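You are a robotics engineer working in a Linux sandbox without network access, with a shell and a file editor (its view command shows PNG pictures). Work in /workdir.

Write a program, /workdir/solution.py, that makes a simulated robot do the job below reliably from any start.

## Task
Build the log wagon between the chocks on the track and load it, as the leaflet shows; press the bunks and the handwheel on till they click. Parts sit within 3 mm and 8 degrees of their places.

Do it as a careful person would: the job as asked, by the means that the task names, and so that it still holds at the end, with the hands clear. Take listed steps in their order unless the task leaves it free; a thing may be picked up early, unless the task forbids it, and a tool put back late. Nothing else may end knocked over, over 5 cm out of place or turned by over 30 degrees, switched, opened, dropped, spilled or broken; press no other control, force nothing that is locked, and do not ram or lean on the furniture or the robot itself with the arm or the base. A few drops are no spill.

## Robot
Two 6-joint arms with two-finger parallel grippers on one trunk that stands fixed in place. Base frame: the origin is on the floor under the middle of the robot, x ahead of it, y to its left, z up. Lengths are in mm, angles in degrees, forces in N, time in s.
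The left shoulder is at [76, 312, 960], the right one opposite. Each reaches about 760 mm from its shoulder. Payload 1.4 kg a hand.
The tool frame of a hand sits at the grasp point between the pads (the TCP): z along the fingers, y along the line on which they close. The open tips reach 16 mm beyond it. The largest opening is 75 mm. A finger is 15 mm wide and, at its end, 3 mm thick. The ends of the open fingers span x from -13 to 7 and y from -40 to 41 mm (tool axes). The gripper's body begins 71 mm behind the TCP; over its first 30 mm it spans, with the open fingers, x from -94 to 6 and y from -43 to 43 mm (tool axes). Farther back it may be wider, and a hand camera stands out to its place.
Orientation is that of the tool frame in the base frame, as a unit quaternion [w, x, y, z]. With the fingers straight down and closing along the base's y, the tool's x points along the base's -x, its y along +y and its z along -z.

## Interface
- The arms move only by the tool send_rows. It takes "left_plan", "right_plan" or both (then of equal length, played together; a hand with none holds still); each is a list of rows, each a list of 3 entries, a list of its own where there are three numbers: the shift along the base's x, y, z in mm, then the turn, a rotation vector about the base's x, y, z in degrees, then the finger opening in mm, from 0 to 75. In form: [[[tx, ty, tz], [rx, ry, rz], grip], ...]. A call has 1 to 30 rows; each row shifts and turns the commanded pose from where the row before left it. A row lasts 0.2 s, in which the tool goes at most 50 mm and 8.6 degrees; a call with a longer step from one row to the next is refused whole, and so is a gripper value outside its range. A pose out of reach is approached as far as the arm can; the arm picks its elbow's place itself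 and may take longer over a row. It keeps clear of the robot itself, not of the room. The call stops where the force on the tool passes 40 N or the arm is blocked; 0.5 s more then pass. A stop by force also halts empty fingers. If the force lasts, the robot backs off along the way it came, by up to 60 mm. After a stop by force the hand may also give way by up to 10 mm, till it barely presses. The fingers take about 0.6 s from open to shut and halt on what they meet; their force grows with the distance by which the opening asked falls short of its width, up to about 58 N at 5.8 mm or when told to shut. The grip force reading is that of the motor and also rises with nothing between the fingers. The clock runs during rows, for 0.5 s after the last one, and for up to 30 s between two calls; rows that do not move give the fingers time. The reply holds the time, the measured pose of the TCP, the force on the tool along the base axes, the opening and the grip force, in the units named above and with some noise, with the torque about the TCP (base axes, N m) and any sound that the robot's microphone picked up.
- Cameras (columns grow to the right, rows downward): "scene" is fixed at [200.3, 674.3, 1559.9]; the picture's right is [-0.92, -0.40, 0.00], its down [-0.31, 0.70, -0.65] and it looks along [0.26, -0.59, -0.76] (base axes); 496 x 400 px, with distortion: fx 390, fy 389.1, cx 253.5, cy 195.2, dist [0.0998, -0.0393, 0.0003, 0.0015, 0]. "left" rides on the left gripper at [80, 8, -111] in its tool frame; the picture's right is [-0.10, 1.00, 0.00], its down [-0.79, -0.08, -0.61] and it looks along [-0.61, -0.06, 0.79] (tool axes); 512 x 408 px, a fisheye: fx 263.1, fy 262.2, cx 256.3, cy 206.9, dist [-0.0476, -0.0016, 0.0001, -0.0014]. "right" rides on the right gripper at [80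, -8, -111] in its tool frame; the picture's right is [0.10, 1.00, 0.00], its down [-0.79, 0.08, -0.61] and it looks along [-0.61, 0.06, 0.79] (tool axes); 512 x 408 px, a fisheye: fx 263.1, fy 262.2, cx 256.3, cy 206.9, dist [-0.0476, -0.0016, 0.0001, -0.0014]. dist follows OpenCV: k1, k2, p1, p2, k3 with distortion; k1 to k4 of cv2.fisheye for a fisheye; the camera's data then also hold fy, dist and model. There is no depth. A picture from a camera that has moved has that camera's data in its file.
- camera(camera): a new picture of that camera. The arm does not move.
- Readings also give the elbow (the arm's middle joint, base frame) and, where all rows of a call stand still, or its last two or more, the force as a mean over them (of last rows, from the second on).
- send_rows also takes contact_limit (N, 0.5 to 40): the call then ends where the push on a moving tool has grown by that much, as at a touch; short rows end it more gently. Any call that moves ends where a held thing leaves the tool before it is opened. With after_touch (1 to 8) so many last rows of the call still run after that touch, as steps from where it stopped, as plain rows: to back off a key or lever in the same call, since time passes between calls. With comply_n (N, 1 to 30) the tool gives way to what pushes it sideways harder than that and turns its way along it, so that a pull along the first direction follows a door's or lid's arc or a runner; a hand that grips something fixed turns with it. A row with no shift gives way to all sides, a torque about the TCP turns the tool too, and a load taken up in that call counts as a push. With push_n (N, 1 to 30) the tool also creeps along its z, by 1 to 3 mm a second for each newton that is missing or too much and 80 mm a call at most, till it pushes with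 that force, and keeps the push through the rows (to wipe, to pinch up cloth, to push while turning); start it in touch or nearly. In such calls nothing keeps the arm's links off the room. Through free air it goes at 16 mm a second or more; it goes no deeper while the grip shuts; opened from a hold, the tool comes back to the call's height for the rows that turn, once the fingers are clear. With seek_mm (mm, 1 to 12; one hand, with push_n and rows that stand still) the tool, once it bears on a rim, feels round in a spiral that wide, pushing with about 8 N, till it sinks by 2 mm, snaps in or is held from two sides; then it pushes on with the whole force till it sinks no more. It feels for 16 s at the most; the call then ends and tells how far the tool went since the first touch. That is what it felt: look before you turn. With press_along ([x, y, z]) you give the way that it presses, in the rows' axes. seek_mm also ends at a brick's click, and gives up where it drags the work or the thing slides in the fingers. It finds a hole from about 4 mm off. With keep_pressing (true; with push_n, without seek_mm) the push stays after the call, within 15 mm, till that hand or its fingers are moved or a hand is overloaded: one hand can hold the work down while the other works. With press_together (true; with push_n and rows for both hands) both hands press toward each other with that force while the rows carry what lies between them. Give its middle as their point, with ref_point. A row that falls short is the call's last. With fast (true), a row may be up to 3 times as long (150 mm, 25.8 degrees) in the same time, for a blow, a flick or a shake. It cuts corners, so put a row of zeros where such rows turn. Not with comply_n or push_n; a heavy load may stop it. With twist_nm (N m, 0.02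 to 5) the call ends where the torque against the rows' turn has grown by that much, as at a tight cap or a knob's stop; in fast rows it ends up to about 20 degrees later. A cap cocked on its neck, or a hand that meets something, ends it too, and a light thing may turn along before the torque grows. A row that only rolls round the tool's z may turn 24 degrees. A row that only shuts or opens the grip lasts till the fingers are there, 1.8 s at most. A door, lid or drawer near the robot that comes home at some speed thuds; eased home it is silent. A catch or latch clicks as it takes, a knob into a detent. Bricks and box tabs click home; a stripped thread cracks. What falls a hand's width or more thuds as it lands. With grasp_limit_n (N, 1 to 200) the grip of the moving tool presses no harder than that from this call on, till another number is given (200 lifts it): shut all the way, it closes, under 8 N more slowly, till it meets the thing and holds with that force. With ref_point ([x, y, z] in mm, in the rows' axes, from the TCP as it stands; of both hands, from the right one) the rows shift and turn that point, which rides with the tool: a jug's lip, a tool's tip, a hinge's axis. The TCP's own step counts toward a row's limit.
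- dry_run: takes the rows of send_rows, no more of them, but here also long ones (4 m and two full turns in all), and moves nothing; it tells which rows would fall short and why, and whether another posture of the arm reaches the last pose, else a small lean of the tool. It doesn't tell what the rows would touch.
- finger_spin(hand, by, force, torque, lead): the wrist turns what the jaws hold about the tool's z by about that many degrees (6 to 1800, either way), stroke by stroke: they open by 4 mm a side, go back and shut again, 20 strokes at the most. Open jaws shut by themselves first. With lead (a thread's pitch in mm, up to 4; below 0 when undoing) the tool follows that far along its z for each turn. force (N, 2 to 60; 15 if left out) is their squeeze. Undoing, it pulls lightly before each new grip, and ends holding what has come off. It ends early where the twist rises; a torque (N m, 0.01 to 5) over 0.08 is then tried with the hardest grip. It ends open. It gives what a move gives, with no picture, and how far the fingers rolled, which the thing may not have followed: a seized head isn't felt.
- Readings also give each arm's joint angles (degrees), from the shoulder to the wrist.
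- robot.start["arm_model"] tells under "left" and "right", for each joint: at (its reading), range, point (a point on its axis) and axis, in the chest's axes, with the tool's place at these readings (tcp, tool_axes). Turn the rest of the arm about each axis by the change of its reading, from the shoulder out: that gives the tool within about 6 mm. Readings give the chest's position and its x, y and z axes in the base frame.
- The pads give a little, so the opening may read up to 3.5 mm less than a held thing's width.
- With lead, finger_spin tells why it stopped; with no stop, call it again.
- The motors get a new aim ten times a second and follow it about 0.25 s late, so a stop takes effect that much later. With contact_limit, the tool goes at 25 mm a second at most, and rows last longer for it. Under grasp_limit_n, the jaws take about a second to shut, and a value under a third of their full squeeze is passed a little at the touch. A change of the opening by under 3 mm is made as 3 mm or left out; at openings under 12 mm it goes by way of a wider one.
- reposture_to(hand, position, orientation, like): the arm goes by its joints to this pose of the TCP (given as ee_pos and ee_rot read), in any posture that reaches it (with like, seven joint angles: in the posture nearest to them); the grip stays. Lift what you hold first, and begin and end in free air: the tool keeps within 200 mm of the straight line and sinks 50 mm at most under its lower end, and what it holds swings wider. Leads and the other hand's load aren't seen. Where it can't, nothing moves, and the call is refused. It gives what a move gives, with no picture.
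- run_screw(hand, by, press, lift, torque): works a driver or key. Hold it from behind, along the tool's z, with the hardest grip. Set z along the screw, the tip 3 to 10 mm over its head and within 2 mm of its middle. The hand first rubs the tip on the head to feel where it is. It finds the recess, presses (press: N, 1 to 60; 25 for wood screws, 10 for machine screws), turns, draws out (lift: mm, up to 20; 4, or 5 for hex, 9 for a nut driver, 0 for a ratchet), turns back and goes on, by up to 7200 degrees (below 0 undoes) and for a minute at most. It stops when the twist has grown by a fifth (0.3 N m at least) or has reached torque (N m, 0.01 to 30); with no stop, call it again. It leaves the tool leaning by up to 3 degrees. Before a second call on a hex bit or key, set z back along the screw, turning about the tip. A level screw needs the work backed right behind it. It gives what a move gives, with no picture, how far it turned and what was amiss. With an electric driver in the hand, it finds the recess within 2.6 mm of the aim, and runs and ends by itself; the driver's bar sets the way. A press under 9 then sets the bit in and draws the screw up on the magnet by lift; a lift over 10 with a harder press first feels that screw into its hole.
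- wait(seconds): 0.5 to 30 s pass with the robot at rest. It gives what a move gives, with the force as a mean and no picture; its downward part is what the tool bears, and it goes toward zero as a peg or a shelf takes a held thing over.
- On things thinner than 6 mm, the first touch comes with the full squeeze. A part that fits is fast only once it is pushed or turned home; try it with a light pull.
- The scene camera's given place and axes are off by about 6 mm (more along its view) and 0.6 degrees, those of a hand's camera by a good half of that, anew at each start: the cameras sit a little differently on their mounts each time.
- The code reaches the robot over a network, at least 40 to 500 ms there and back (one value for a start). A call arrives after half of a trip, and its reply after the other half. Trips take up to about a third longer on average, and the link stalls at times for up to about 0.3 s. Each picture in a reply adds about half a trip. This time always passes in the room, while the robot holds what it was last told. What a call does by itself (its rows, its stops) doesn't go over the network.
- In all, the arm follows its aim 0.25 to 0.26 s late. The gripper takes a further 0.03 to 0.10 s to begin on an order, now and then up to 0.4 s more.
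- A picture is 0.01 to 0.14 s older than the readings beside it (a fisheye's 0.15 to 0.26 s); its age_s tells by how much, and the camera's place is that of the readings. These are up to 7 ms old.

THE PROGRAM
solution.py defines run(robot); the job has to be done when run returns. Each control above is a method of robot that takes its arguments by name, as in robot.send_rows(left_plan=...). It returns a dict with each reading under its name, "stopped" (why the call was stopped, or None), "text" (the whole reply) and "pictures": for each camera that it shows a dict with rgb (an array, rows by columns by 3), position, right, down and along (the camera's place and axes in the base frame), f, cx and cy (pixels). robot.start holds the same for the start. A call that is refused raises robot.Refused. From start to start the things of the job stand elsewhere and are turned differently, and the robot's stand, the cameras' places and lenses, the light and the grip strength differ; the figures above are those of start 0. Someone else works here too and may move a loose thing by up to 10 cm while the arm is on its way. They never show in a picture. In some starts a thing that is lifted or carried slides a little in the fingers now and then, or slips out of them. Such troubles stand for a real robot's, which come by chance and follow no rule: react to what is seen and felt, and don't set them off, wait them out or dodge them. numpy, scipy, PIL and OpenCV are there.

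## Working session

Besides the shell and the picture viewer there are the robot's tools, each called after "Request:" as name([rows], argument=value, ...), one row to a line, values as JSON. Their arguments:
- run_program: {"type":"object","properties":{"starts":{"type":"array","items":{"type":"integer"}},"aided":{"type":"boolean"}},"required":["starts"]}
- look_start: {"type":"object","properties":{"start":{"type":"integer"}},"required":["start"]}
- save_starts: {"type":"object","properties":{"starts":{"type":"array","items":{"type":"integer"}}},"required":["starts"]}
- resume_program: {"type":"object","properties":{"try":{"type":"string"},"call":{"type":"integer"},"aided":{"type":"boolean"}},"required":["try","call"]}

Start 0 reads:
time_s: 0.0
left_ee_pos: [249.2, 478.4, 960.5]
left_ee_rot: [-0.005, -0.006, 1.0, 0.002]
left_wrist_force: [0.3, -0.2, -0.4]
left_torque: [-0.01, 0.01, -0.01]
left_opening: 74.9
left_finger_force: 0.1
left_joint angles: [-37.2, 5.2, 0.0, 103.6, 71.5, 90.5, -36.5]
left_elbow: [94.9, 327.0, 1222.9]
right_ee_pos: [270.6, -448.5, 960.3]
right_ee_rot: [-0.005, 0.004, 1.0, -0.002]
right_wrist_force: [0.3, -0.4, -0.1]
right_torque: [-0.02, -0.04, -0.02]
right_opening: 74.9
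right_finger_force: 0.0
right_joint angles: [-30.0, 5.6, 0.0, 103.4, 71.5, 90.5, -29.5]
right_elbow: [100.2, -323.0, 1223.1]
chest position: [0.1, -0.1, 960.0]
chest axes: [[1.0, 0.0004, 0.0], [-0.0004, 1.0, 0.0], [0.0, 0.0, 1.0]]
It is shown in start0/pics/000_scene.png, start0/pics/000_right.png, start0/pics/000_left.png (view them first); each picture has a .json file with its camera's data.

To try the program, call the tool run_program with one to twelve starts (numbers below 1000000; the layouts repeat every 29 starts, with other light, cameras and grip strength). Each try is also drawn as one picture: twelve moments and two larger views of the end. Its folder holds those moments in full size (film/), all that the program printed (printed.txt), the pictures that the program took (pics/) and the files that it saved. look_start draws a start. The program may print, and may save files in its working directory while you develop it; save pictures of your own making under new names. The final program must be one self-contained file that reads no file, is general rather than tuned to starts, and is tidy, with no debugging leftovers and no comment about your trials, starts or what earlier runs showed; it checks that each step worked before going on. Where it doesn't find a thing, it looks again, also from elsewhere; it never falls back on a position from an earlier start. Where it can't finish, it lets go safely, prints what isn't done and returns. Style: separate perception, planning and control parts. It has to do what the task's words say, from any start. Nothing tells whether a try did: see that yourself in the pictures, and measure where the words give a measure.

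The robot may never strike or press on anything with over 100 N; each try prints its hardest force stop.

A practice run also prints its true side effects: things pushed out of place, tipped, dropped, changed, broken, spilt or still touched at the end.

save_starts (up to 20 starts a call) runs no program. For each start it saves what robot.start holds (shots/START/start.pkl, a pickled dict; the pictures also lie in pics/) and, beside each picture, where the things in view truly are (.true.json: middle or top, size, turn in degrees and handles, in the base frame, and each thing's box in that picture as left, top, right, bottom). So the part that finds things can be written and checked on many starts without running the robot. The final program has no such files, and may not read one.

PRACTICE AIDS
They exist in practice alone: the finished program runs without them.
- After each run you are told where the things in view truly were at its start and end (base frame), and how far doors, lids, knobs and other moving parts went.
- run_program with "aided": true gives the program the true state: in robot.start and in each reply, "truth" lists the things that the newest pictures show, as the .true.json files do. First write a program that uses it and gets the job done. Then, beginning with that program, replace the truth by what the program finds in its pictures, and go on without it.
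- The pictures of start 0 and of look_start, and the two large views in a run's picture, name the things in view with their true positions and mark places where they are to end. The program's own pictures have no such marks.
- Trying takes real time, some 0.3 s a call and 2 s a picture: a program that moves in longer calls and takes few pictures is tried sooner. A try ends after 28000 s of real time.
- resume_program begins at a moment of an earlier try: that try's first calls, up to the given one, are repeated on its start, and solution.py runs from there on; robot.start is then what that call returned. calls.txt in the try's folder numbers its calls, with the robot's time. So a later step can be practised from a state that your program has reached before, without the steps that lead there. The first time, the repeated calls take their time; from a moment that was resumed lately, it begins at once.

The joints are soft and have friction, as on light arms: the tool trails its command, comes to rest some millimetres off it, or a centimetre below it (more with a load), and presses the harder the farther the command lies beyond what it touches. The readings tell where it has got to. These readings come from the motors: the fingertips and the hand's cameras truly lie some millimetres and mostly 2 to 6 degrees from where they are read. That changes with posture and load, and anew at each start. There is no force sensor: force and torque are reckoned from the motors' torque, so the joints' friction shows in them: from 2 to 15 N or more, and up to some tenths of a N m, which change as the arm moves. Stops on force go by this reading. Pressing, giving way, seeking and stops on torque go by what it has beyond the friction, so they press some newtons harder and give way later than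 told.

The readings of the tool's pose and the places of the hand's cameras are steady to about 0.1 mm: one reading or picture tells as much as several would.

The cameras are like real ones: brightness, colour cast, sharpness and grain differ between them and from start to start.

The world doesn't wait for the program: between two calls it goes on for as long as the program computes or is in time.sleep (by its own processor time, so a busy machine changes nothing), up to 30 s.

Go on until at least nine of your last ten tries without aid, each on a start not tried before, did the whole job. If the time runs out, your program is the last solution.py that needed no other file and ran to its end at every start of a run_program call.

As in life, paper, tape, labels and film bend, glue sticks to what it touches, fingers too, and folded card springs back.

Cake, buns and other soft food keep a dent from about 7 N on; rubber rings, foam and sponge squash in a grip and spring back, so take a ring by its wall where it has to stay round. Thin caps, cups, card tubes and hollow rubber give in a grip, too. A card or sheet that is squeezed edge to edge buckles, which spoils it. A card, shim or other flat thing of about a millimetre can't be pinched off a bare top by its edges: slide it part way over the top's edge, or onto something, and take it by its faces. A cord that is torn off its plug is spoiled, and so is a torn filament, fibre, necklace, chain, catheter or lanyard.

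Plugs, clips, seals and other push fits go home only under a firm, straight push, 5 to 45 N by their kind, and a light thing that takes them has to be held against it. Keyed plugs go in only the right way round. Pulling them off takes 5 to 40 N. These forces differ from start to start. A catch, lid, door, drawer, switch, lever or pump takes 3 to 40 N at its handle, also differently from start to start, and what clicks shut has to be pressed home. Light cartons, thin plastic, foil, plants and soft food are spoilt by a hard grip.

```bash
cd /workdir; ls -laR . | head -50; cat start0/pics/*.json; nproc; free -g; python3 -V
```

```text
.:
total 16
drwxr-xr-x  4 agent agent 4096 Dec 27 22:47 .
drwxr-xr-x 22 root  root  4096 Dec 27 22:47 ..
drwxr-xr-x  2 agent agent 4096 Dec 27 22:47 pics
drwxr-xr-x  3 agent agent 4096 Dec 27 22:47 start0

./pics:
total 8
drwxr-xr-x 2 agent agent 4096 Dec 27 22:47 .
drwxr-xr-x 4 agent agent 4096 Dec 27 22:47 ..

./start0:
total 12
drwxr-xr-x 3 agent agent 4096 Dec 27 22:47 .
drwxr-xr-x 4 agent agent 4096 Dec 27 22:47 ..
drwxr-xr-x 2 agent agent 4096 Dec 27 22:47 pics

./start0/pics:
total 968
drwxr-xr-x 2 agent agent   4096 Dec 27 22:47 .
drwxr-xr-x 3 agent agent   4096 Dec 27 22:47 ..
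-rw-r--r-- 1 agent agent    274 Jan  1  1970 000_left.json
-rw-r--r-- 1 agent agent 295240 Jan  1  1970 000_left.png
-rw-r--r-- 1 agent agent    273 Jan  1  1970 000_right.json
-rw-r--r-- 1 agent agent 321737 Jan  1  1970 000_right.png
-rw-r--r-- 1 agent agent    274 Jan  1  1970 000_scene.json
-rw-r--r-- 1 agent agent 346559 Jan  1  1970 000_scene.png
{"position": [171.5, 485.0, 1072.2], "right": [0.0856, 0.9963, 0.0047], "down": [0.793, -0.0711, 0.6051], "along": [0.6032, -0.0481, -0.7961], "f": 263.1, "cx": 256.3, "cy": 206.9, "fy": 262.2, "dist": [-0.0476, -0.0016, 0.0001, -0.0014], "model": "fisheye", "age_s": 0.211}{"position": [191.3, -454.5, 1071.6], "right": [-0.0891, 0.9961, -0.001], "down": [0.794, 0.0716, 0.6037], "along": [0.6014, 0.053, -0.7973], "f": 263.1, "cx": 256.3, "cy": 206.9, "fy": 262.2, "dist": [-0.0476, -0.0016, 0.0001, -0.0014], "model": "fisheye", "age_s": 0.207}{"position": [200.3, 674.3, 1559.9], "right": [-0.9156, -0.4021, 0.0], "down": [-0.3061, 0.697, -0.6485], "along": [0.2608, -0.5938, -0.7612], "f": 390.0, "cx": 253.5, "cy": 195.2, "fy": 389.1, "dist": [0.0998, -0.0393, 0.0003, 0.0015, 0], "model": "radial", "age_s": 0.023}2
               total        used        free      shared  buff/cache   available
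Mem:               3           0           3           0           0           3
Swap:              0           0           0
Python 3.13.15
```

View /workdir/start0/pics/000_scene.png

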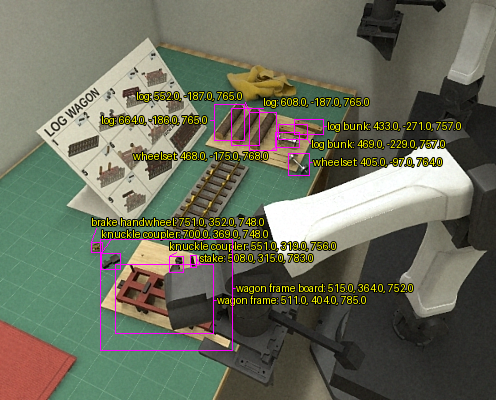

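View /workdir/start0/pics/000_right.png

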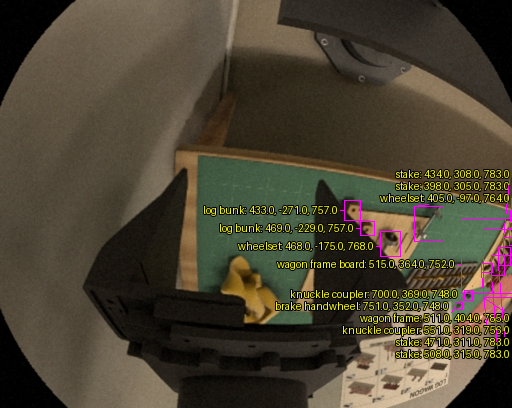

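View /workdir/start0/pics/000_left.png

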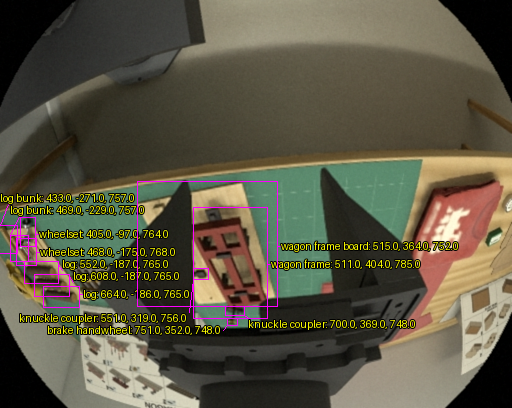

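Request:
save_starts(starts=[0,1,2,3,4,5,6,7,8,9,10,11,12,13,14,15,16,17,18,19])

```text
shots/0: start.pkl, pics/000_scene.true.json, pics/000_right.true.json, pics/000_left.true.json
shots/1: start.pkl, pics/000_scene.true.json, pics/000_right.true.json, pics/000_left.true.json
shots/2: start.pkl, pics/000_scene.true.json, pics/000_right.true.json, pics/000_left.true.json
shots/3: start.pkl, pics/000_scene.true.json, pics/000_right.true.json, pics/000_left.true.json
shots/4: start.pkl, pics/000_scene.true.json, pics/000_right.true.json, pics/000_left.true.json
shots/5: start.pkl, pics/000_scene.true.json, pics/000_right.true.json, pics/000_left.true.json
shots/6: start.pkl, pics/000_scene.true.json, pics/000_right.true.json, pics/000_left.true.json
shots/7: start.pkl, pics/000_scene.true.json, pics/000_right.true.json, pics/000_left.true.json
shots/8: start.pkl, pics/000_scene.true.json, pics/000_right.true.json, pics/000_left.true.json
shots/9: start.pkl, pics/000_scene.true.json, pics/000_right.true.json, pics/000_left.true.json
shots/10: start.pkl, pics/000_scene.true.json, pics/000_right.true.json, pics/000_left.true.json
shots/11: start.pkl, pics/000_scene.true.json, pics/000_right.true.json, pics/000_left.true.json
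shots/12: start.pkl, pics/000_scene.true.json, pics/000_right.true.json, pics/000_left.true.json
shots/13: start.pkl, pics/000_scene.true.json, pics/000_right.true.json, pics/000_left.true.json
shots/14: start.pkl, pics/000_scene.true.json, pics/000_right.true.json, pics/000_left.true.json
shots/15: start.pkl, pics/000_scene.true.json, pics/000_right.true.json, pics/000_left.true.json
shots/16: start.pkl, pics/000_scene.true.json, pics/000_right.true.json, pics/000_left.true.json
shots/17: start.pkl, pics/000_scene.true.json, pics/000_right.true.json, pics/000_left.true.json
shots/18: start.pkl, pics/000_scene.true.json, pics/000_right.true.json, pics/000_left.true.json
shots/19: start.pkl, pics/000_scene.true.json, pics/000_right.true.json, pics/000_left.true.json
```

Request:
look_start(start=1)

```text
time_s: 0.0
left_ee_pos: [262.0, 83.8, 993.4]
left_ee_rot: [0.005, 0.005, 1.0, 0.0]
left_wrist_force: [0.1, 1.2, 0.5]
left_torque: [0.02, 0.02, 0.01]
left_opening: 75.0
left_finger_force: 0.1
left_joint angles: [41.6, 11.8, 0.0, 88.4, 79.3, 90.4, 41.0]
left_elbow: [115.1, 251.0, 1217.8]
right_ee_pos: [344.8, -191.9, 962.0]
right_ee_rot: [0.001, -0.003, 1.0, 0.005]
right_wrist_force: [-0.4, -0.5, -0.4]
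right_torque: [-0.02, 0.01, 0.01]
right_opening: 75.0
right_finger_force: 0.0
right_joint angles: [18.0, 16.1, 0.0, 90.2, 73.4, 89.5, 17.6]
right_elbow: [149.1, -270.9, 1214.0]
chest position: [-0.1, -0.1, 960.0]
chest axes: [[1.0, 0.0, 0.0], [0.0, 1.0, 0.0], [0.0, 0.0, 1.0]]
pictures: runs/002_start1/pics/000_scene.png, runs/002_start1/pics/000_right.png, runs/002_start1/pics/000_left.png
```

```bash
cd /workdir; ls -R shots/0 runs; cat shots/0/pics/000_scene.true.json; echo; python3 -c "
import pickle
d=pickle.load(open('shots/0/start.pkl','rb'))
for k,v in d.items():
    if k=='pictures':
        for c,p in v.items(): print(c,{a:(b if a!='rgb' else b.shape) for a,b in p.items()})
    else: print(k,repr(v))
"; pip list 2>/dev/null
```

```text
runs:
002_start1

runs/002_start1:
pics

runs/002_start1/pics:
000_left.json
000_left.png
000_right.json
000_right.png
000_scene.json
000_scene.png

shots/0:
pics
start.pkl

shots/0/pics:
000_left.json
000_left.png
000_left.true.json
000_right.json
000_right.png
000_right.true.json
000_scene.json
000_scene.png
000_scene.true.json
{"time_s": 0.0, "things": [{"name": "wheelset", "centre": [405.0, -97.0, 764.0], "size": [36.0, 76.0, 36.0], "yaw": -116.0, "tilt": 11, "foot_top_z": [739.0, 789.0], "box": [288, 153, 309, 175]}, {"name": "wheelset", "centre": [468.0, -175.0, 768.0], "size": [36.0, 76.0, 36.0], "yaw": -89.0, "tilt": 0, "foot_top_z": [750.0, 786.0], "box": [275, 132, 299, 147]}, {"name": "wagon frame", "centre": [511.0, 404.0, 785.0], "size": [248.0, 76.0, 71.0], "yaw": 5.0, "tilt": 0, "foot_top_z": [750.0, 821.0], "box": [115, 264, 213, 333]}, {"name": "knuckle coupler", "centre": [551.0, 319.0, 756.0], "size": [40.0, 18.0, 12.0], "yaw": -85.0, "tilt": 0, "foot_top_z": [750.0, 762.0], "box": [169, 256, 183, 272]}, {"name":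 "knuckle coupler", "centre": [700.0, 369.0, 748.0], "size": [40.0, 18.0, 12.0], "yaw": 62.0, "tilt": 0, "foot_top_z": [742.0, 754.0], "box": [101, 253, 120, 269]}, {"name": "stake", "centre": [398.0, 305.0, 783.0], "size": [8.0, 8.0, 60.0], "yaw": -85.0, "tilt": 0, "foot_top_z": [753.0, 813.0]}, {"name": "stake", "centre": [434.0, 308.0, 783.0], "size": [8.0, 8.0, 60.0], "yaw": -85.0, "tilt": 0, "foot_top_z": [753.0, 813.0]}, {"name": "stake", "centre": [471.0, 311.0, 783.0], "size": [8.0, 8.0, 60.0], "yaw": -85.0, "tilt": 0, "foot_top_z": [753.0, 813.0]}, {"name": "stake", "centre": [508.0, 315.0, 783.0], "size": [8.0, 8.0, 60.0], "yaw": -85.0, "tilt": 0, "foot_top_z": [753.0, 813.0], "box": [190, 255, 196, 267]}, {"name": "log", "centre": [664.0, -186.0, 765.0], "size": [150.0, 30.0, 30.0], "yaw": -89.0, "tilt": 0, "foot_top_z": [750.0, 780.0], "box": [214, 104, 244, 140]}, {"name": "log", "centre": [608.0, -187.0, 765.0], "size": [150.0, 30.0, 30.0], "yaw": -89.0, "tilt": 0, "foot_top_z": [750.0, 780.0], "box": [231, 108, 259, 145]}, {"name": "log", "centre": [552.0, -187.0, 765.0], "size": [150.0, 30.0, 30.0], "yaw": -89.0, "tilt": 0, "foot_top_z": [750.0, 780.0], "box": [249, 112, 276, 150]}, {"name": "log bunk", "centre": [469.0, -229.0, 757.0], "size": [18.0, 88.0, 14.0], "yaw": -89.0, "tilt": 0, "foot_top_z": [750.0, 764.0], "box": [278, 124, 307, 139]}, {"name": "log bunk", "centre": [433.0, -271.0, 757.0], "size": [18.0, 88.0, 14.0], "yaw": -93.0, "tilt": 0, "foot_top_z": [750.0, 764.0], "box": [294, 119, 323, 134]}, {"name": "brake handwheel", "centre": [751.0, 352.0, 748.0], "size": [24.0, 26.0, 13.0], "yaw": -46.0, "tilt": 0, "foot_top_z": [742.0, 755.0], "box": [91, 242, 102, 252]}, {"name": "wagon frame board", "centre": [515.0, 364.0, 752.0], "size": [180.0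, 290.0, 20.0], "yaw": -85.0, "tilt": 0, "foot_top_z": [742.0, 762.0], "box": [100, 239, 232, 350]}]}
stopped None
text 'time_s: 0.0\nleft_ee_pos: [249.2, 478.4, 960.5]\nleft_ee_rot: [-0.005, -0.006, 1.0, 0.002]\nleft_wrist_force: [0.3, -0.2, -0.4]\nleft_torque: [-0.01, 0.01, -0.01]\nleft_opening: 74.9\nleft_finger_force: 0.1\nleft_joint angles: [-37.2, 5.2, 0.0, 103.6, 71.5, 90.5, -36.5]\nleft_elbow: [94.9, 327.0, 1222.9]\nright_ee_pos: [270.6, -448.5, 960.3]\nright_ee_rot: [-0.005, 0.004, 1.0, -0.002]\nright_wrist_force: [0.3, -0.4, -0.1]\nright_torque: [-0.02, -0.04, -0.02]\nright_opening: 74.9\nright_finger_force: 0.0\nright_joint angles: [-30.0, 5.6, 0.0, 103.4, 71.5, 90.5, -29.5]\nright_elbow: [100.2, -323.0, 1223.1]\nchest position: [0.1, -0.1, 960.0]\nchest axes: [[1.0, 0.0004, 0.0], [-0.0004, 1.0, 0.0], [0.0, 0.0, 1.0]]'
time_s 0.0
left_ee_pos [249.2, 478.4, 960.5]
left_ee_rot [-0.005, -0.006, 1.0, 0.002]
left_wrist_force [0.3, -0.2, -0.4]
left_torque [-0.01, 0.01, -0.01]
left_opening 74.9
left_finger_force 0.1
left_joint angles [-37.2, 5.2, 0.0, 103.6, 71.5, 90.5, -36.5]
left_elbow [94.9, 327.0, 1222.9]
right_ee_pos [270.6, -448.5, 960.3]
right_ee_rot [-0.005, 0.004, 1.0, -0.002]
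right_wrist_force [0.3, -0.4, -0.1]
right_torque [-0.02, -0.04, -0.02]
right_opening 74.9
right_finger_force 0.0
right_joint angles [-30.0, 5.6, 0.0, 103.4, 71.5, 90.5, -29.5]
right_elbow [100.2, -323.0, 1223.1]
chest position [0.1, -0.1, 960.0]
chest axes [[1.0, 0.0004, 0.0], [-0.0004, 1.0, 0.0], [0.0, 0.0, 1.0]]
scene {'position': array([ 200.3,  674.3, 1559.9]), 'right': array([-0.9156, -0.4021,  0.    ]), 'down': array([-0.3061,  0.697 , -0.6485]), 'along': array([ 0.2608, -0.5938, -0.7612]), 'f': 390.0, 'cx': 253.5, 'cy': 195.2, 'fy': 389.1, 'dist': array([ 0.0998, -0.0393,  0.0003,  0.0015,  0.    ]), 'model': 'radial', 'age_s': 0.023, 'rgb': (400, 496, 3)}
right {'position': array([ 191.3, -454.5, 1071.6]), 'right': array([-0.0891,  0.9961, -0.001 ]), 'down': array([0.794 , 0.0716, 0.6037]), 'along': array([ 0.6014,  0.053 , -0.7973]), 'f': 263.1, 'cx': 256.3, 'cy': 206.9, 'fy': 262.2, 'dist': array([-0.0476, -0.0016,  0.0001, -0.0014]), 'model': 'fisheye', 'age_s': 0.207, 'rgb': (408, 512, 3)}
left {'position': array([ 171.5,  485. , 1072.2]), 'right': array([0.0856, 0.9963, 0.0047]), 'down': array([ 0.793 , -0.0711,  0.6051]), 'along': array([ 0.6032, -0.0481, -0.7961]), 'f': 263.1, 'cx': 256.3, 'cy': 206.9, 'fy': 262.2, 'dist': array([-0.0476, -0.0016,  0.0001, -0.0014]), 'model': 'fisheye', 'age_s': 0.211, 'rgb': (408, 512, 3)}
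arm_model {'left': {'at': [-37.17, 5.23, 0.0, 103.63, 71.46, 90.45, -36.54], 'range': [[-148.0, 173.0], [-88.0, 118.0], [0.0, 0.0], [2.0, 175.0], [-88.0, 88.0], [2.0, 178.0], [-118.0, 118.0]], 'point': [[60.0, 300.0, -40.9], [76.0, 312.1, 0.0], [76.0, 312.1, 0.0], [95.1, 326.6, 262.9], [295.3, 478.4, 240.5], [326.5, 502.0, 166.3], [294.7, 478.3, 131.2]], 'axis': [[0.0, 0.0, -1.0], [-0.6042, 0.7968, 0.0], [0.0, 0.0, 0.0], [-0.6042, 0.7968, 0.0], [-0.6042, 0.7968, 0.0], [0.7968, 0.6042, -0.0056], [0.0092, -0.0029, 1.0]], 'slides': [False, False, False, False, False, False, False], 'tcp': [249.5, 478.2, 0.6], 'tool_axes': [[-0.9999, -0.0111, 0.0092], [-0.011, 0.9999, 0.003], [-0.0092, 0.0029, -1.0]]}, 'right': {'at': [-30.02, 5.56, 0.0, 103.38, 71.5, 90.54, -29.48], 'range': [[-148.0, 173.0], [-88.0, 118.0], [0.0, 0.0], [2.0, 175.0], [-88.0, 88.0], [2.0, 178.0], [-118.0, 118.0]], 'point': [[60.0, -300.0, -40.9], [77.3, -310.0, 0.0], [77.3, -310.0, 0.0], [99.5, -322.8, 262.8], [317.0, -448.5, 240.0], [350.7, -468.0, 165.7], [316.1, -448.3, 130.7]], 'axis': [[0.0, 0.0, 1.0], [0.5003, 0.8658, 0.0], [0.0, 0.0, 0.0], [0.5003, 0.8658, 0.0], [0.5003, 0.8658, 0.0], [-0.8658, 0.5003, 0.0077], [-0.0114, -0.0042, -0.9999]], 'slides': [False, False, False, False, False, False, False], 'tcp': [270.6, -448.5, 0.2], 'tool_axes': [[-0.9999, 0.0095, 0.0113], [0.0094, 0.9999, -0.0043], [-0.0114, -0.0042, -0.9999]]}}
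```

View /workdir/runs/002_start1/pics/000_scene.png

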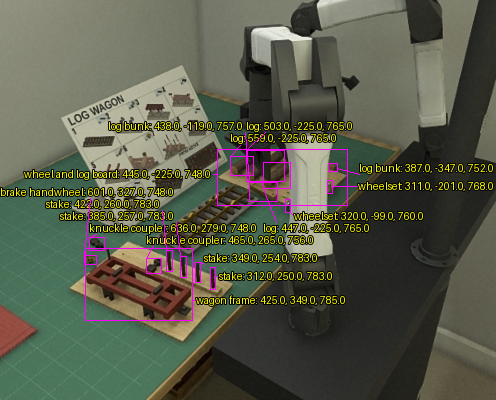

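```bash
cd /workdir; mkdir -p v; python3 -c "
import pickle, cv2, numpy as np
ims=[]
for s in range(20):
    d=pickle.load(open(f'shots/{s}/start.pkl','rb'))
    im=d['pictures']['scene']['rgb'][:,:,::-1].copy()
    cv2.putText(im,str(s),(5,20),0,0.7,(0,255,255),2)
    ims.append(im)
for k in range(0,20,12):
    l=ims[k:k+12]
    while len(l)<12: l.append(np.zeros_like(ims[0]))
    cv2.imwrite(f'v/m{k}.png',np.vstack([np.hstack(l[i:i+4]) for i in range(0,12,4)]))
"; python3 -c "import numba" ; python3 -c "import cv2,scipy,numpy;print(cv2.__version__,scipy.__version__,numpy.__version__)"; python3 -c "import torch"; python3 -c "import matplotlib"; which gcc g++ cc
```

```text
4.12.0 1.16.1 2.3.5Traceback (most recent call last):
  File "<string>", line 1, in <module>
    import numba
ModuleNotFoundError: No module named 'numba'
Traceback (most recent call last):
  File "<string>", line 1, in <module>
    import torch
ModuleNotFoundError: No module named 'torch'
Traceback (most recent call last):
  File "<string>", line 1, in <module>
    import matplotlib
ModuleNotFoundError: No module named 'matplotlib'
which: no gcc in (/usr/local/sbin:/usr/local/bin:/usr/sbin:/usr/bin:/sbin:/bin)
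which: no g++ in (/usr/local/sbin:/usr/local/bin:/usr/sbin:/usr/bin:/sbin:/bin)
which: no cc in (/usr/local/sbin:/usr/local/bin:/usr/sbin:/usr/bin:/sbin:/bin)
```

View /workdir/v/m0.png

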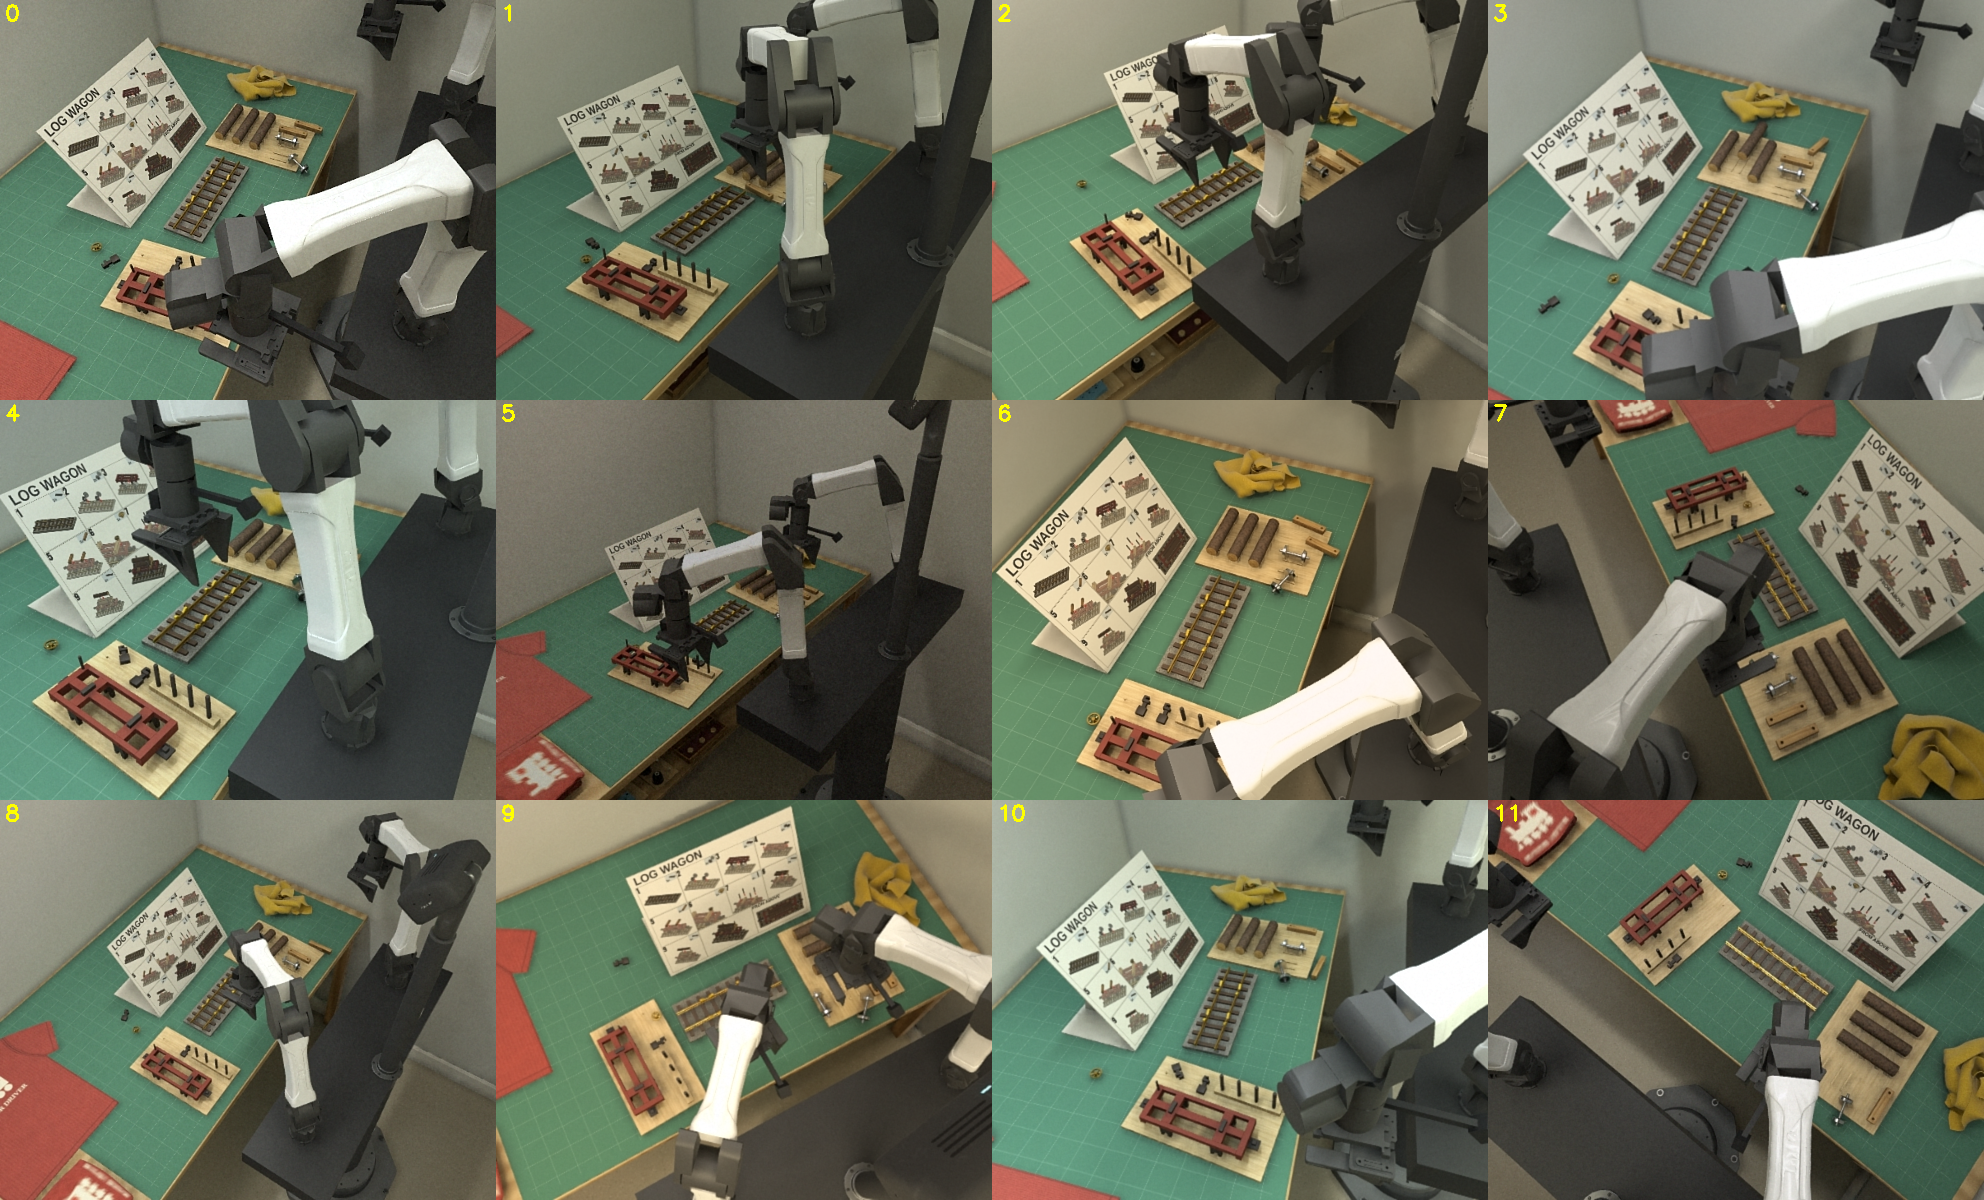

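Request:
save_starts(starts=[20,21,22,23,24,25,26,27,28])

```text
shots/20: start.pkl, pics/000_scene.true.json, pics/000_right.true.json, pics/000_left.true.json
shots/21: start.pkl, pics/000_scene.true.json, pics/000_right.true.json, pics/000_left.true.json
shots/22: start.pkl, pics/000_scene.true.json, pics/000_right.true.json, pics/000_left.true.json
shots/23: start.pkl, pics/000_scene.true.json, pics/000_right.true.json, pics/000_left.true.json
shots/24: start.pkl, pics/000_scene.true.json, pics/000_right.true.json, pics/000_left.true.json
shots/25: start.pkl, pics/000_scene.true.json, pics/000_right.true.json, pics/000_left.true.json
shots/26: start.pkl, pics/000_scene.true.json, pics/000_right.true.json, pics/000_left.true.json
shots/27: start.pkl, pics/000_scene.true.json, pics/000_right.true.json, pics/000_left.true.json
shots/28: start.pkl, pics/000_scene.true.json, pics/000_right.true.json, pics/000_left.true.json
```

```bash
cd /workdir; python3 -c "
import json,glob,pickle
for s in range(29):
    seen={}
    for c in ['scene','left','right']:
        for t in json.load(open(f'shots/{s}/pics/000_{c}.true.json'))['things']:
            seen[(t['name'],tuple(t['centre']))]=t
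    print('==',s)
    out={}
    for k,t in sorted(seen.items()):
        out.setdefault(t['name'],[]).append('%d,%d,%d/%d%s'%(*t['centre'],t['yaw'],'t%d'%t['tilt'] if t['tilt'] else ''))
    print(' | '.join(n[:16]+': '+' '.join(v) for n,v in out.items()))
"
```

```text
== 0
brake handwheel: 751,352,748/-46 | knuckle coupler: 551,319,756/-85 700,369,748/62 | log: 552,-187,765/-89 608,-187,765/-89 664,-186,765/-89 | log bunk: 433,-271,757/-93 469,-229,757/-89 | stake: 398,305,783/-85 434,308,783/-85 471,311,783/-85 508,315,783/-85 | wagon frame: 511,404,785/5 | wagon frame boar: 515,364,752/-85 | wheelset: 405,-97,764/-116t11 468,-175,768/-89
== 1
brake handwheel: 601,327,748/-93 | knuckle coupler: 465,265,756/-85 636,279,748/166 | log: 447,-225,765/-90 503,-225,765/-90 559,-225,765/-90 | log bunk: 387,-347,752/88t28 438,-119,757/-99 | stake: 312,250,783/-85 349,254,783/-85 385,257,783/-85 422,260,783/-85 | wagon frame: 425,349,785/5 | wheel and log bo: 445,-225,748/-90 | wheelset: 311,-201,768/-7 320,-99,760/-94t7
== 2
brake handwheel: 687,370,748/74 | knuckle coupler: 402,369,756/-92 489,348,756/30 | log: 383,-118,765/-91 439,-119,765/-91 495,-119,765/-91 | log bunk: 278,-216,757/-97 299,-157,757/-91 | stake: 248,374,783/-92 285,372,783/-92 322,371,783/-92 359,370,783/-92 | wagon frame: 373,457,785/-2 | wheel and log bo: 381,-118,748/-91 | wheelset: 270,10,764/43t11 299,-103,768/-91
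== 3
brake handwheel: 700,243,748/-175 | knuckle coupler: 573,291,756/164 786,347,748/69 | log: 546,-221,765/-88 604,-289,765/90t9 658,-217,765/-88t1 | log bunk: 431,-349,755/168t8 464,-264,757/-88 | stake: 401,284,783/-92 438,283,783/-92 475,281,783/-92 512,280,783/-92 | wagon frame: 527,367,785/-2 | wagon frame boar: 525,327,752/-92 | wheelset: 393,-135,764/67t11 462,-210,768/-88
== 4
brake handwheel: 627,332,748/-155 | chocked track: 435,100,758/-90 | knuckle coupler: 426,312,756/-95 490,286,756/-42 | log: 394,-172,765/-88 450,-170,765/-88 506,-169,765/-88 | log bunk: 272,-230,757/98 313,-292,755/78t19 | stake: 272,325,783/-95 309,321,783/-95 346,318,783/-95 383,315,783/-95 | wagon frame: 401,402,785/-5 | wheelset: 292,-56,764/33t25 310,-160,768/-88
== 5
brake handwheel: 635,358,756/-152 | knuckle coupler: 437,285,756/-1 571,340,756/-81 | log: 499,-185,765/-93 554,-187,765/-93 610,-190,765/-93 | log bunk: 411,-269,757/-93 413,-221,757/-93 | stake: 374,308,783/-81 410,314,783/-81 447,319,783/-81 483,325,783/-81 | wagon frame: 522,409,785/8 | wheel and log bo: 497,-185,748/-93 | wheelset: 371,-70,764/-36t11 385,-161,768/73t3
== 6
brake handwheel: 652,425,748/-63 | knuckle coupler: 527,368,756/-90 573,368,756/-90 | log: 497,-125,765/-90 553,-125,765/-90 609,-125,765/-90 | log bunk: 358,-169,757/-104 411,-232,757/79 | stake: 373,367,783/-90 410,367,783/-90 447,367,783/-90 484,367,783/-90 | wagon frame: 495,455,785/0 | wagon frame boar: 495,415,752/-90 | wheelset: 413,-111,768/-90 413,-25,764/157t11
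== 7
brake handwheel: 631,375,756/55 | knuckle coupler: 574,341,756/-118 798,365,748/-78 | log: 535,-137,765/-93 591,-140,765/-93 647,-142,765/-93 | log bunk: 448,-222,757/-93 450,-174,757/-93 | stake: 423,367,783/-90 460,367,783/-90 497,367,783/-90 534,367,783/-90 | wagon frame: 545,455,785/0 | wheel and log bo: 533,-137,748/-93 | wheelset: 455,-58,768/-93 466,-119,768/-88t13
== 8
brake handwheel: 694,248,748/66 | chocked track: 535,0,758/-90 | knuckle coupler: 510,227,756/-90 763,221,748/-70 | log: 494,-272,765/-93 550,-275,765/-93 606,-278,765/-93 | log bunk: 368,-389,751/-97t90 408,-308,757/-93 | stake: 356,227,783/-90 393,227,783/-90 430,227,783/-90 467,227,783/-90 | wagon frame: 478,315,785/0 | wheelset: 384,-173,768/-34 411,-254,768/-93
== 9
brake handwheel: 531,236,756/178 | knuckle coupler: 465,260,756/-87 714,256,748/77 | log: 446,-254,765/-92 502,-255,765/-92 558,-257,765/-92 | log bunk: 359,-339,757/-92 361,-291,757/-92 | stake: 311,253,783/-87 348,254,783/-87 385,256,783/-87 422,258,783/-87 | wagon frame: 429,346,785/3 | wheel and log bo: 444,-254,748/-92 | wheelset: 298,-240,764/66t59 358,-148,768/90t7
== 10
brake handwheel: 791,355,748/89 | knuckle coupler: 557,327,756/-97 622,309,756/129 | log: 541,-181,765/-94 596,-185,765/-94 652,-189,765/-94 | log bunk: 377,-110,751/171t90 451,-264,757/-94 | stake: 403,344,783/-97 440,340,783/-97 477,336,783/-97 514,331,783/-97 | wagon frame: 535,418,785/-7 | wagon frame boar: 530,378,752/-97 | wheelset: 458,-162,768/-94 468,-58,764/-158t25
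== 11
brake handwheel: 701,314,748/-105 | knuckle coupler: 442,260,756/175 763,291,748/-74 | log: 553,-240,765/-87 609,-237,765/-87 665,-234,765/-87 | log bunk: 450,-101,749/-83 473,-332,757/-87 | stake: 395,294,783/-98 432,289,783/-98 468,284,783/-98 505,279,783/-98 | wagon frame: 528,364,785/-8 | wheel and log bo: 551,-240,748/-87 | wheelset: 397,-181,764/-73t11 412,-270,764/106t11
== 12
brake handwheel: 654,329,748/120 | knuckle coupler: 477,318,756/-90 709,284,748/65 | log: 433,-198,765/-93 489,-201,765/-93 545,-204,765/-93 | log bunk: 344,-281,757/-93 347,-233,757/-93 | stake: 323,317,783/-90 360,317,783/-90 397,317,783/-90 434,317,783/-90 | wagon frame: 445,405,785/0 | wagon frame boar: 445,365,752/-90 | wheelset: 300,-108,764/79t11 350,-179,768/-93
== 13
brake handwheel: 647,331,750/100t55 | knuckle coupler: 449,292,756/177 582,283,756/-40 | log: 495,-186,765/-90 551,-186,765/-90 607,-186,765/-90 | log bunk: 371,-300,756/-164t10 411,-226,757/-90 | stake: 372,333,783/-94 408,331,783/-94 445,328,783/-94 482,325,783/-94 | wagon frame: 500,412,785/-4 | wheel and log bo: 493,-186,748/-90 | wheelset: 392,-69,764/51t14 412,-172,768/-90
== 14
brake handwheel: 598,388,756/75 | knuckle coupler: 502,335,756/177 763,411,748/-2 | log: 492,-122,765/-88 547,-120,765/-88 603,-119,765/-88 | log bunk: 389,-245,755/-177t9 409,-164,757/-88 | stake: 373,367,783/-90 410,367,783/-90 447,367,783/-90 484,367,783/-90 | wagon frame: 495,455,785/0 | wagon frame boar: 495,415,752/-90 | wheelset: 386,-96,768/-127t15 394,2,764/47t11
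== 15Traceback (most recent call last):
  File "<string>", line 11, in <module>
    out.setdefault(t['name'],[]).append('%d,%d,%d/%d%s'%(*t['centre'],t['yaw'],'t%d'%t['tilt'] if t['tilt'] else ''))
                                                                      ~^^^^^^^
KeyError: 'yaw'
```

```bash
cd /workdir; python3 -c "
import json,glob,pickle
names={}
for s in range(29):
    seen={}
    for c in ['scene','left','right']:
        for t in json.load(open(f'shots/{s}/pics/000_{c}.true.json'))['things']:
            seen[(t['name'],tuple(t['centre']))]=t
            names[t['name']]=t
    if s<15: continue
    print('==',s)
    out={}
    for k,t in sorted(seen.items()):
        out.setdefault(t['name'],[]).append('%d,%d,%d/%s%s'%(*t['centre'],t.get('yaw'),'t%d'%t['tilt'] if t.get('tilt') else ''))
    print(' | '.join(n[:16]+': '+' '.join(v) for n,v in out.items()))
for n,t in names.items(): print(t)
"
```

```text
== 15
brake handwheel: 726,409,748/170.0 | knuckle coupler: 446,380,756/-93.0 519,392,756/172.0 | log: 447,-125,765/-90.0 503,-125,765/-90.0 559,-125,765/-90.0 | log bunk: 339,-245,756/-22.0t9 363,-165,757/-90.0 | stake: 292,387,783/-93.0 329,385,783/-93.0 366,383,783/-93.0 403,382,783/-93.0 | wagon frame: 418,469,785/-3.0 | wheelset: 289,-5,764/-138.0t11 363,-111,768/-90.0 | yellow duster: 554,-362,765/None
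== 16
brake handwheel: 604,217,748/-137.0 | knuckle coupler: 466,226,756/-83.0 657,303,748/-95.0 | log: 455,-300,765/-92.0 511,-302,765/-92.0 567,-304,765/-92.0 | log bunk: 308,-391,757/52.0 385,-365,757/-174.0 | stake: 314,207,783/-83.0 350,211,783/-83.0 387,216,783/-83.0 424,220,783/-83.0 | wagon frame: 424,309,785/7.0 | wheel and log bo: 453,-300,748/-92.0 | wheelset: 319,-279,764/80.0t14 320,-204,764/95.0t39
== 17
brake handwheel: 692,291,748/-79.0 | chocked track: 485,50,758/-90.0 | knuckle coupler: 356,249,756/-168.0 611,233,748/-71.0 | log: 454,-250,765/-91.0 510,-251,765/-91.0 566,-253,765/-91.0 | log bunk: 367,-336,757/-91.0 368,-288,757/-91.0 | stake: 297,274,783/-87.0 334,276,783/-87.0 371,277,783/-87.0 408,279,783/-87.0 | wagon frame: 414,368,785/3.0 | wheelset: 297,-167,764/-55.0t11 315,-246,764/-92.0t14
== 18
brake handwheel: 537,272,756/179.0 | knuckle coupler: 473,332,756/136.0 641,333,748/-178.0 | log: 447,-175,765/-90.0 503,-175,765/-90.0 559,-175,765/-90.0 | log bunk: 288,-140,753/3.0t30 336,-207,757/-94.0 | stake: 301,328,783/-94.0 338,325,783/-94.0 375,323,783/-94.0 412,320,783/-94.0 | wagon frame: 429,407,785/-4.0 | wheel and log bo: 445,-175,748/-90.0 | wheelset: 309,-293,764/-33.0t11 390,-72,764/178.0t11
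== 19
brake handwheel: 679,220,748/70.0 | knuckle coupler: 586,270,756/93.0 638,292,756/-86.0 | log: 542,-228,765/-89.0 598,-227,765/-89.0 654,-226,765/-89.0 | log bunk: 416,-355,755/169.0t8 459,-269,757/-89.0 | stake: 441,273,783/-88.0 478,274,783/-88.0 515,275,783/-88.0 552,276,783/-88.0 | wagon frame: 560,365,785/2.0 | wagon frame boar: 561,325,752/-88.0 | wheelset: 421,-128,764/0.0t68 458,-215,768/-89.0
== 20
brake handwheel: 736,314,748/-64.0 | chocked track: 485,50,758/-90.0 | knuckle coupler: 478,248,756/77.0 520,273,756/-93.0 | log: 441,-231,765/-89.0 497,-230,765/-89.0 553,-229,765/-89.0 | log bunk: 297,-351,753/-136.0t35 356,-285,757/-86.0 | stake: 320,283,783/-93.0 357,281,783/-93.0 394,279,783/-93.0 431,277,783/-93.0 | wagon frame: 446,364,785/-3.0 | wheelset: 356,-157,768/-89.0 357,-219,768/-89.0
== 21
brake handwheel: 697,482,748/138.0 | knuckle coupler: 512,368,756/142.0 722,426,748/-154.0 | log: 497,-142,765/-91.0 553,-143,765/-91.0 609,-143,765/-91.0 | log bunk: 413,-181,757/-91.0 431,-247,757/83.0 | stake: 359,354,783/-81.0 395,360,783/-81.0 432,366,783/-81.0 468,372,783/-81.0 | wagon frame: 465,461,785/9.0 | wheel and log bo: 495,-142,748/-91.0 | wheelset: 372,-42,768/-56.0 413,-127,768/-91.0
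== 22
brake handwheel: 796,385,748/-2.0 | knuckle coupler: 539,371,756/71.0 605,317,748/-16.0 | log: 477,-130,765/-92.0 533,-132,765/-92.0 589,-134,765/-92.0 | log bunk: 362,-243,756/-26.0t9 391,-166,757/-92.0 | stake: 382,371,783/-86.0 419,373,783/-86.0 456,376,783/-86.0 493,378,783/-86.0 | wagon frame: 498,467,785/4.0 | wagon frame boar: 500,427,752/-86.0 | wheelset: 347,-14,764/155.0t11 393,-112,768/-92.0
== 23
brake handwheel: 669,206,756/-97.0 | knuckle coupler: 525,182,756/-23.0 788,208,748/149.0 | log: 547,-275,765/-90.0 603,-275,765/-90.0 659,-275,765/-90.0 | log bunk: 463,-315,757/-90.0 488,-390,756/16.0t9 | stake: 406,217,783/-91.0 443,216,783/-91.0 480,215,783/-91.0 517,214,783/-91.0 | wagon frame: 530,302,785/-1.0 | wheel and log bo: 545,-275,748/-90.0 | wheelset: 414,-152,760/99.0 463,-261,768/-90.0
== 24
brake handwheel: 702,370,748/-144.0 | knuckle coupler: 557,365,756/-90.0 776,391,748/-51.0 | log: 532,-140,765/-86.0 588,-136,765/-86.0 644,-132,765/-86.0 | log bunk: 451,-186,757/-86.0 454,-234,757/-86.0 | stake: 403,366,783/-90.0 440,365,783/-90.0 477,365,783/-90.0 514,365,783/-90.0 | wagon frame: 526,453,785/0.0 | wheel and log bo: 530,-140,748/-86.0 | wheelset: 417,-25,764/-129.0t11 447,-132,768/-86.0
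== 25
brake handwheel: 574,268,748/108.0 | knuckle coupler: 527,318,756/-90.0 667,395,748/-156.0 | log: 479,-191,765/-99.0 535,-200,765/-99.0 590,-209,765/-99.0 | log bunk: 390,-218,757/-99.0 398,-291,757/-35.0t11 | stake: 373,317,783/-90.0 410,317,783/-90.0 447,317,783/-90.0 484,317,783/-90.0 | wagon frame: 495,405,785/0.0 | wheel and log bo: 477,-191,748/-99.0 | wheelset: 375,-123,768/79.0t49 383,-73,768/99.0t7
== 26
brake handwheel: 592,203,748/-94.0 | chocked track: 435,0,758/-90.0 | knuckle coupler: 420,233,756/-88.0 539,226,754/-22.0t18 | log: 397,-275,765/-90.0 453,-275,765/-90.0 509,-275,765/-90.0 | log bunk: 239,-386,751/-173.0t90 329,-379,757/-4.0 | stake: 266,227,783/-88.0 303,228,783/-88.0 340,230,783/-88.0 377,231,783/-88.0 | wagon frame: 386,319,785/2.0 | wheelset: 289,-186,768/-127.0t6 313,-261,768/-90.0
== 27
brake handwheel: 598,472,748/-108.0 | knuckle coupler: 475,358,756/-89.0 697,388,748/-93.0 | log: 430,-144,765/-88.0 486,-142,765/-88.0 542,-140,765/-88.0 | log bunk: 348,-187,757/-88.0 349,-235,757/-88.0 | stake: 321,354,783/-89.0 358,355,783/-89.0 395,356,783/-89.0 432,357,783/-89.0 | wagon frame: 441,445,785/1.0 | wheel and log bo: 428,-144,748/-88.0 | wheelset: 310,-61,768/-17.0 346,-133,768/-88.0
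== 28
brake handwheel: 528,198,756/-88.0 | chocked track: 435,0,758/-90.0 | knuckle coupler: 422,211,756/-87.0 687,250,748/-25.0 | log: 396,-307,765/-88.0 452,-306,765/-88.0 508,-304,765/-88.0 | log bunk: 225,-327,751/13.0t90 314,-350,757/-88.0 | stake: 268,202,783/-87.0 305,204,783/-87.0 342,206,783/-87.0 379,208,783/-87.0 | wagon frame: 385,296,785/3.0 | wheelset: 273,-214,768/117.0 312,-296,768/-88.0
{'name': 'wheelset', 'centre': [312.0, -296.0, 768.0], 'size': [36.0, 76.0, 36.0], 'yaw': -88.0, 'tilt': 0, 'foot_top_z': [750.0, 786.0], 'box': [193, 51, 227, 108]}
{'name': 'wagon frame', 'centre': [385.0, 296.0, 785.0], 'size': [248.0, 76.0, 71.0], 'yaw': 3.0, 'tilt': 0, 'foot_top_z': [750.0, 821.0], 'box': [466, 119, 531, 243]}
{'name': 'knuckle coupler', 'centre': [687.0, 250.0, 748.0], 'size': [40.0, 18.0, 12.0], 'yaw': -25.0, 'tilt': 0, 'foot_top_z': [742.0, 754.0]}
{'name': 'stake', 'centre': [379.0, 208.0, 783.0], 'size': [8.0, 8.0, 60.0], 'yaw': -87.0, 'tilt': 0, 'foot_top_z': [753.0, 813.0], 'box': [479, 177, 495, 194]}
{'name': 'log', 'centre': [396.0, -307.0, 765.0], 'size': [150.0, 30.0, 30.0], 'yaw': -88.0, 'tilt': 0, 'foot_top_z': [750.0, 780.0], 'box': [148, 119, 255, 154]}
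{'name': 'log bunk', 'centre': [225.0, -327.0, 751.0], 'size': [18.0, 88.0, 14.0], 'yaw': 13.0, 'tilt': 90, 'foot_top_z': [742.0, 760.0], 'box': [159, 6, 230, 33]}
{'name': 'brake handwheel', 'centre': [528.0, 198.0, 756.0], 'size': [24.0, 26.0, 13.0], 'yaw': -88.0, 'tilt': 0, 'foot_top_z': [750.0, 763.0], 'box': [442, 229, 451, 239]}
{'name': 'wagon frame board', 'centre': [500.0, 427.0, 752.0], 'size': [180.0, 290.0, 20.0], 'yaw': -86.0, 'tilt': 0, 'foot_top_z': [742.0, 762.0], 'box': [481, 195, 535, 270]}
{'name': 'wheel and log board', 'centre': [428.0, -144.0, 748.0], 'size': [220.0, 290.0, 12.0], 'yaw': -88.0, 'tilt': 0, 'foot_top_z': [742.0, 754.0], 'box': [130, 57, 323, 245]}
{'name': 'chocked track', 'centre': [435.0, 0.0, 758.0], 'size': [280.0, 110.0, 32.0], 'yaw': -90.0, 'tilt': 0, 'foot_top_z': [742.0, 774.0], 'box': [304, 134, 458, 218]}
{'name': 'yellow duster', 'centre': [554.0, -362.0, 765.0], 'corners': [[430.0, -380.0, 747.0], [598.0, -458.0, 769.0], [699.0, -387.0, 743.0], [575.0, -277.0, 745.0]], 'top_z': 803.0, 'own_corners': [[538.0, -399.0, 743.0], [430.0, -380.0, 747.0], [512.0, -366.0, 794.0], [672.0, -398.0, 744.0]], 'lies_open': 0.27, 'box': [214, 183, 314, 280]}
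```

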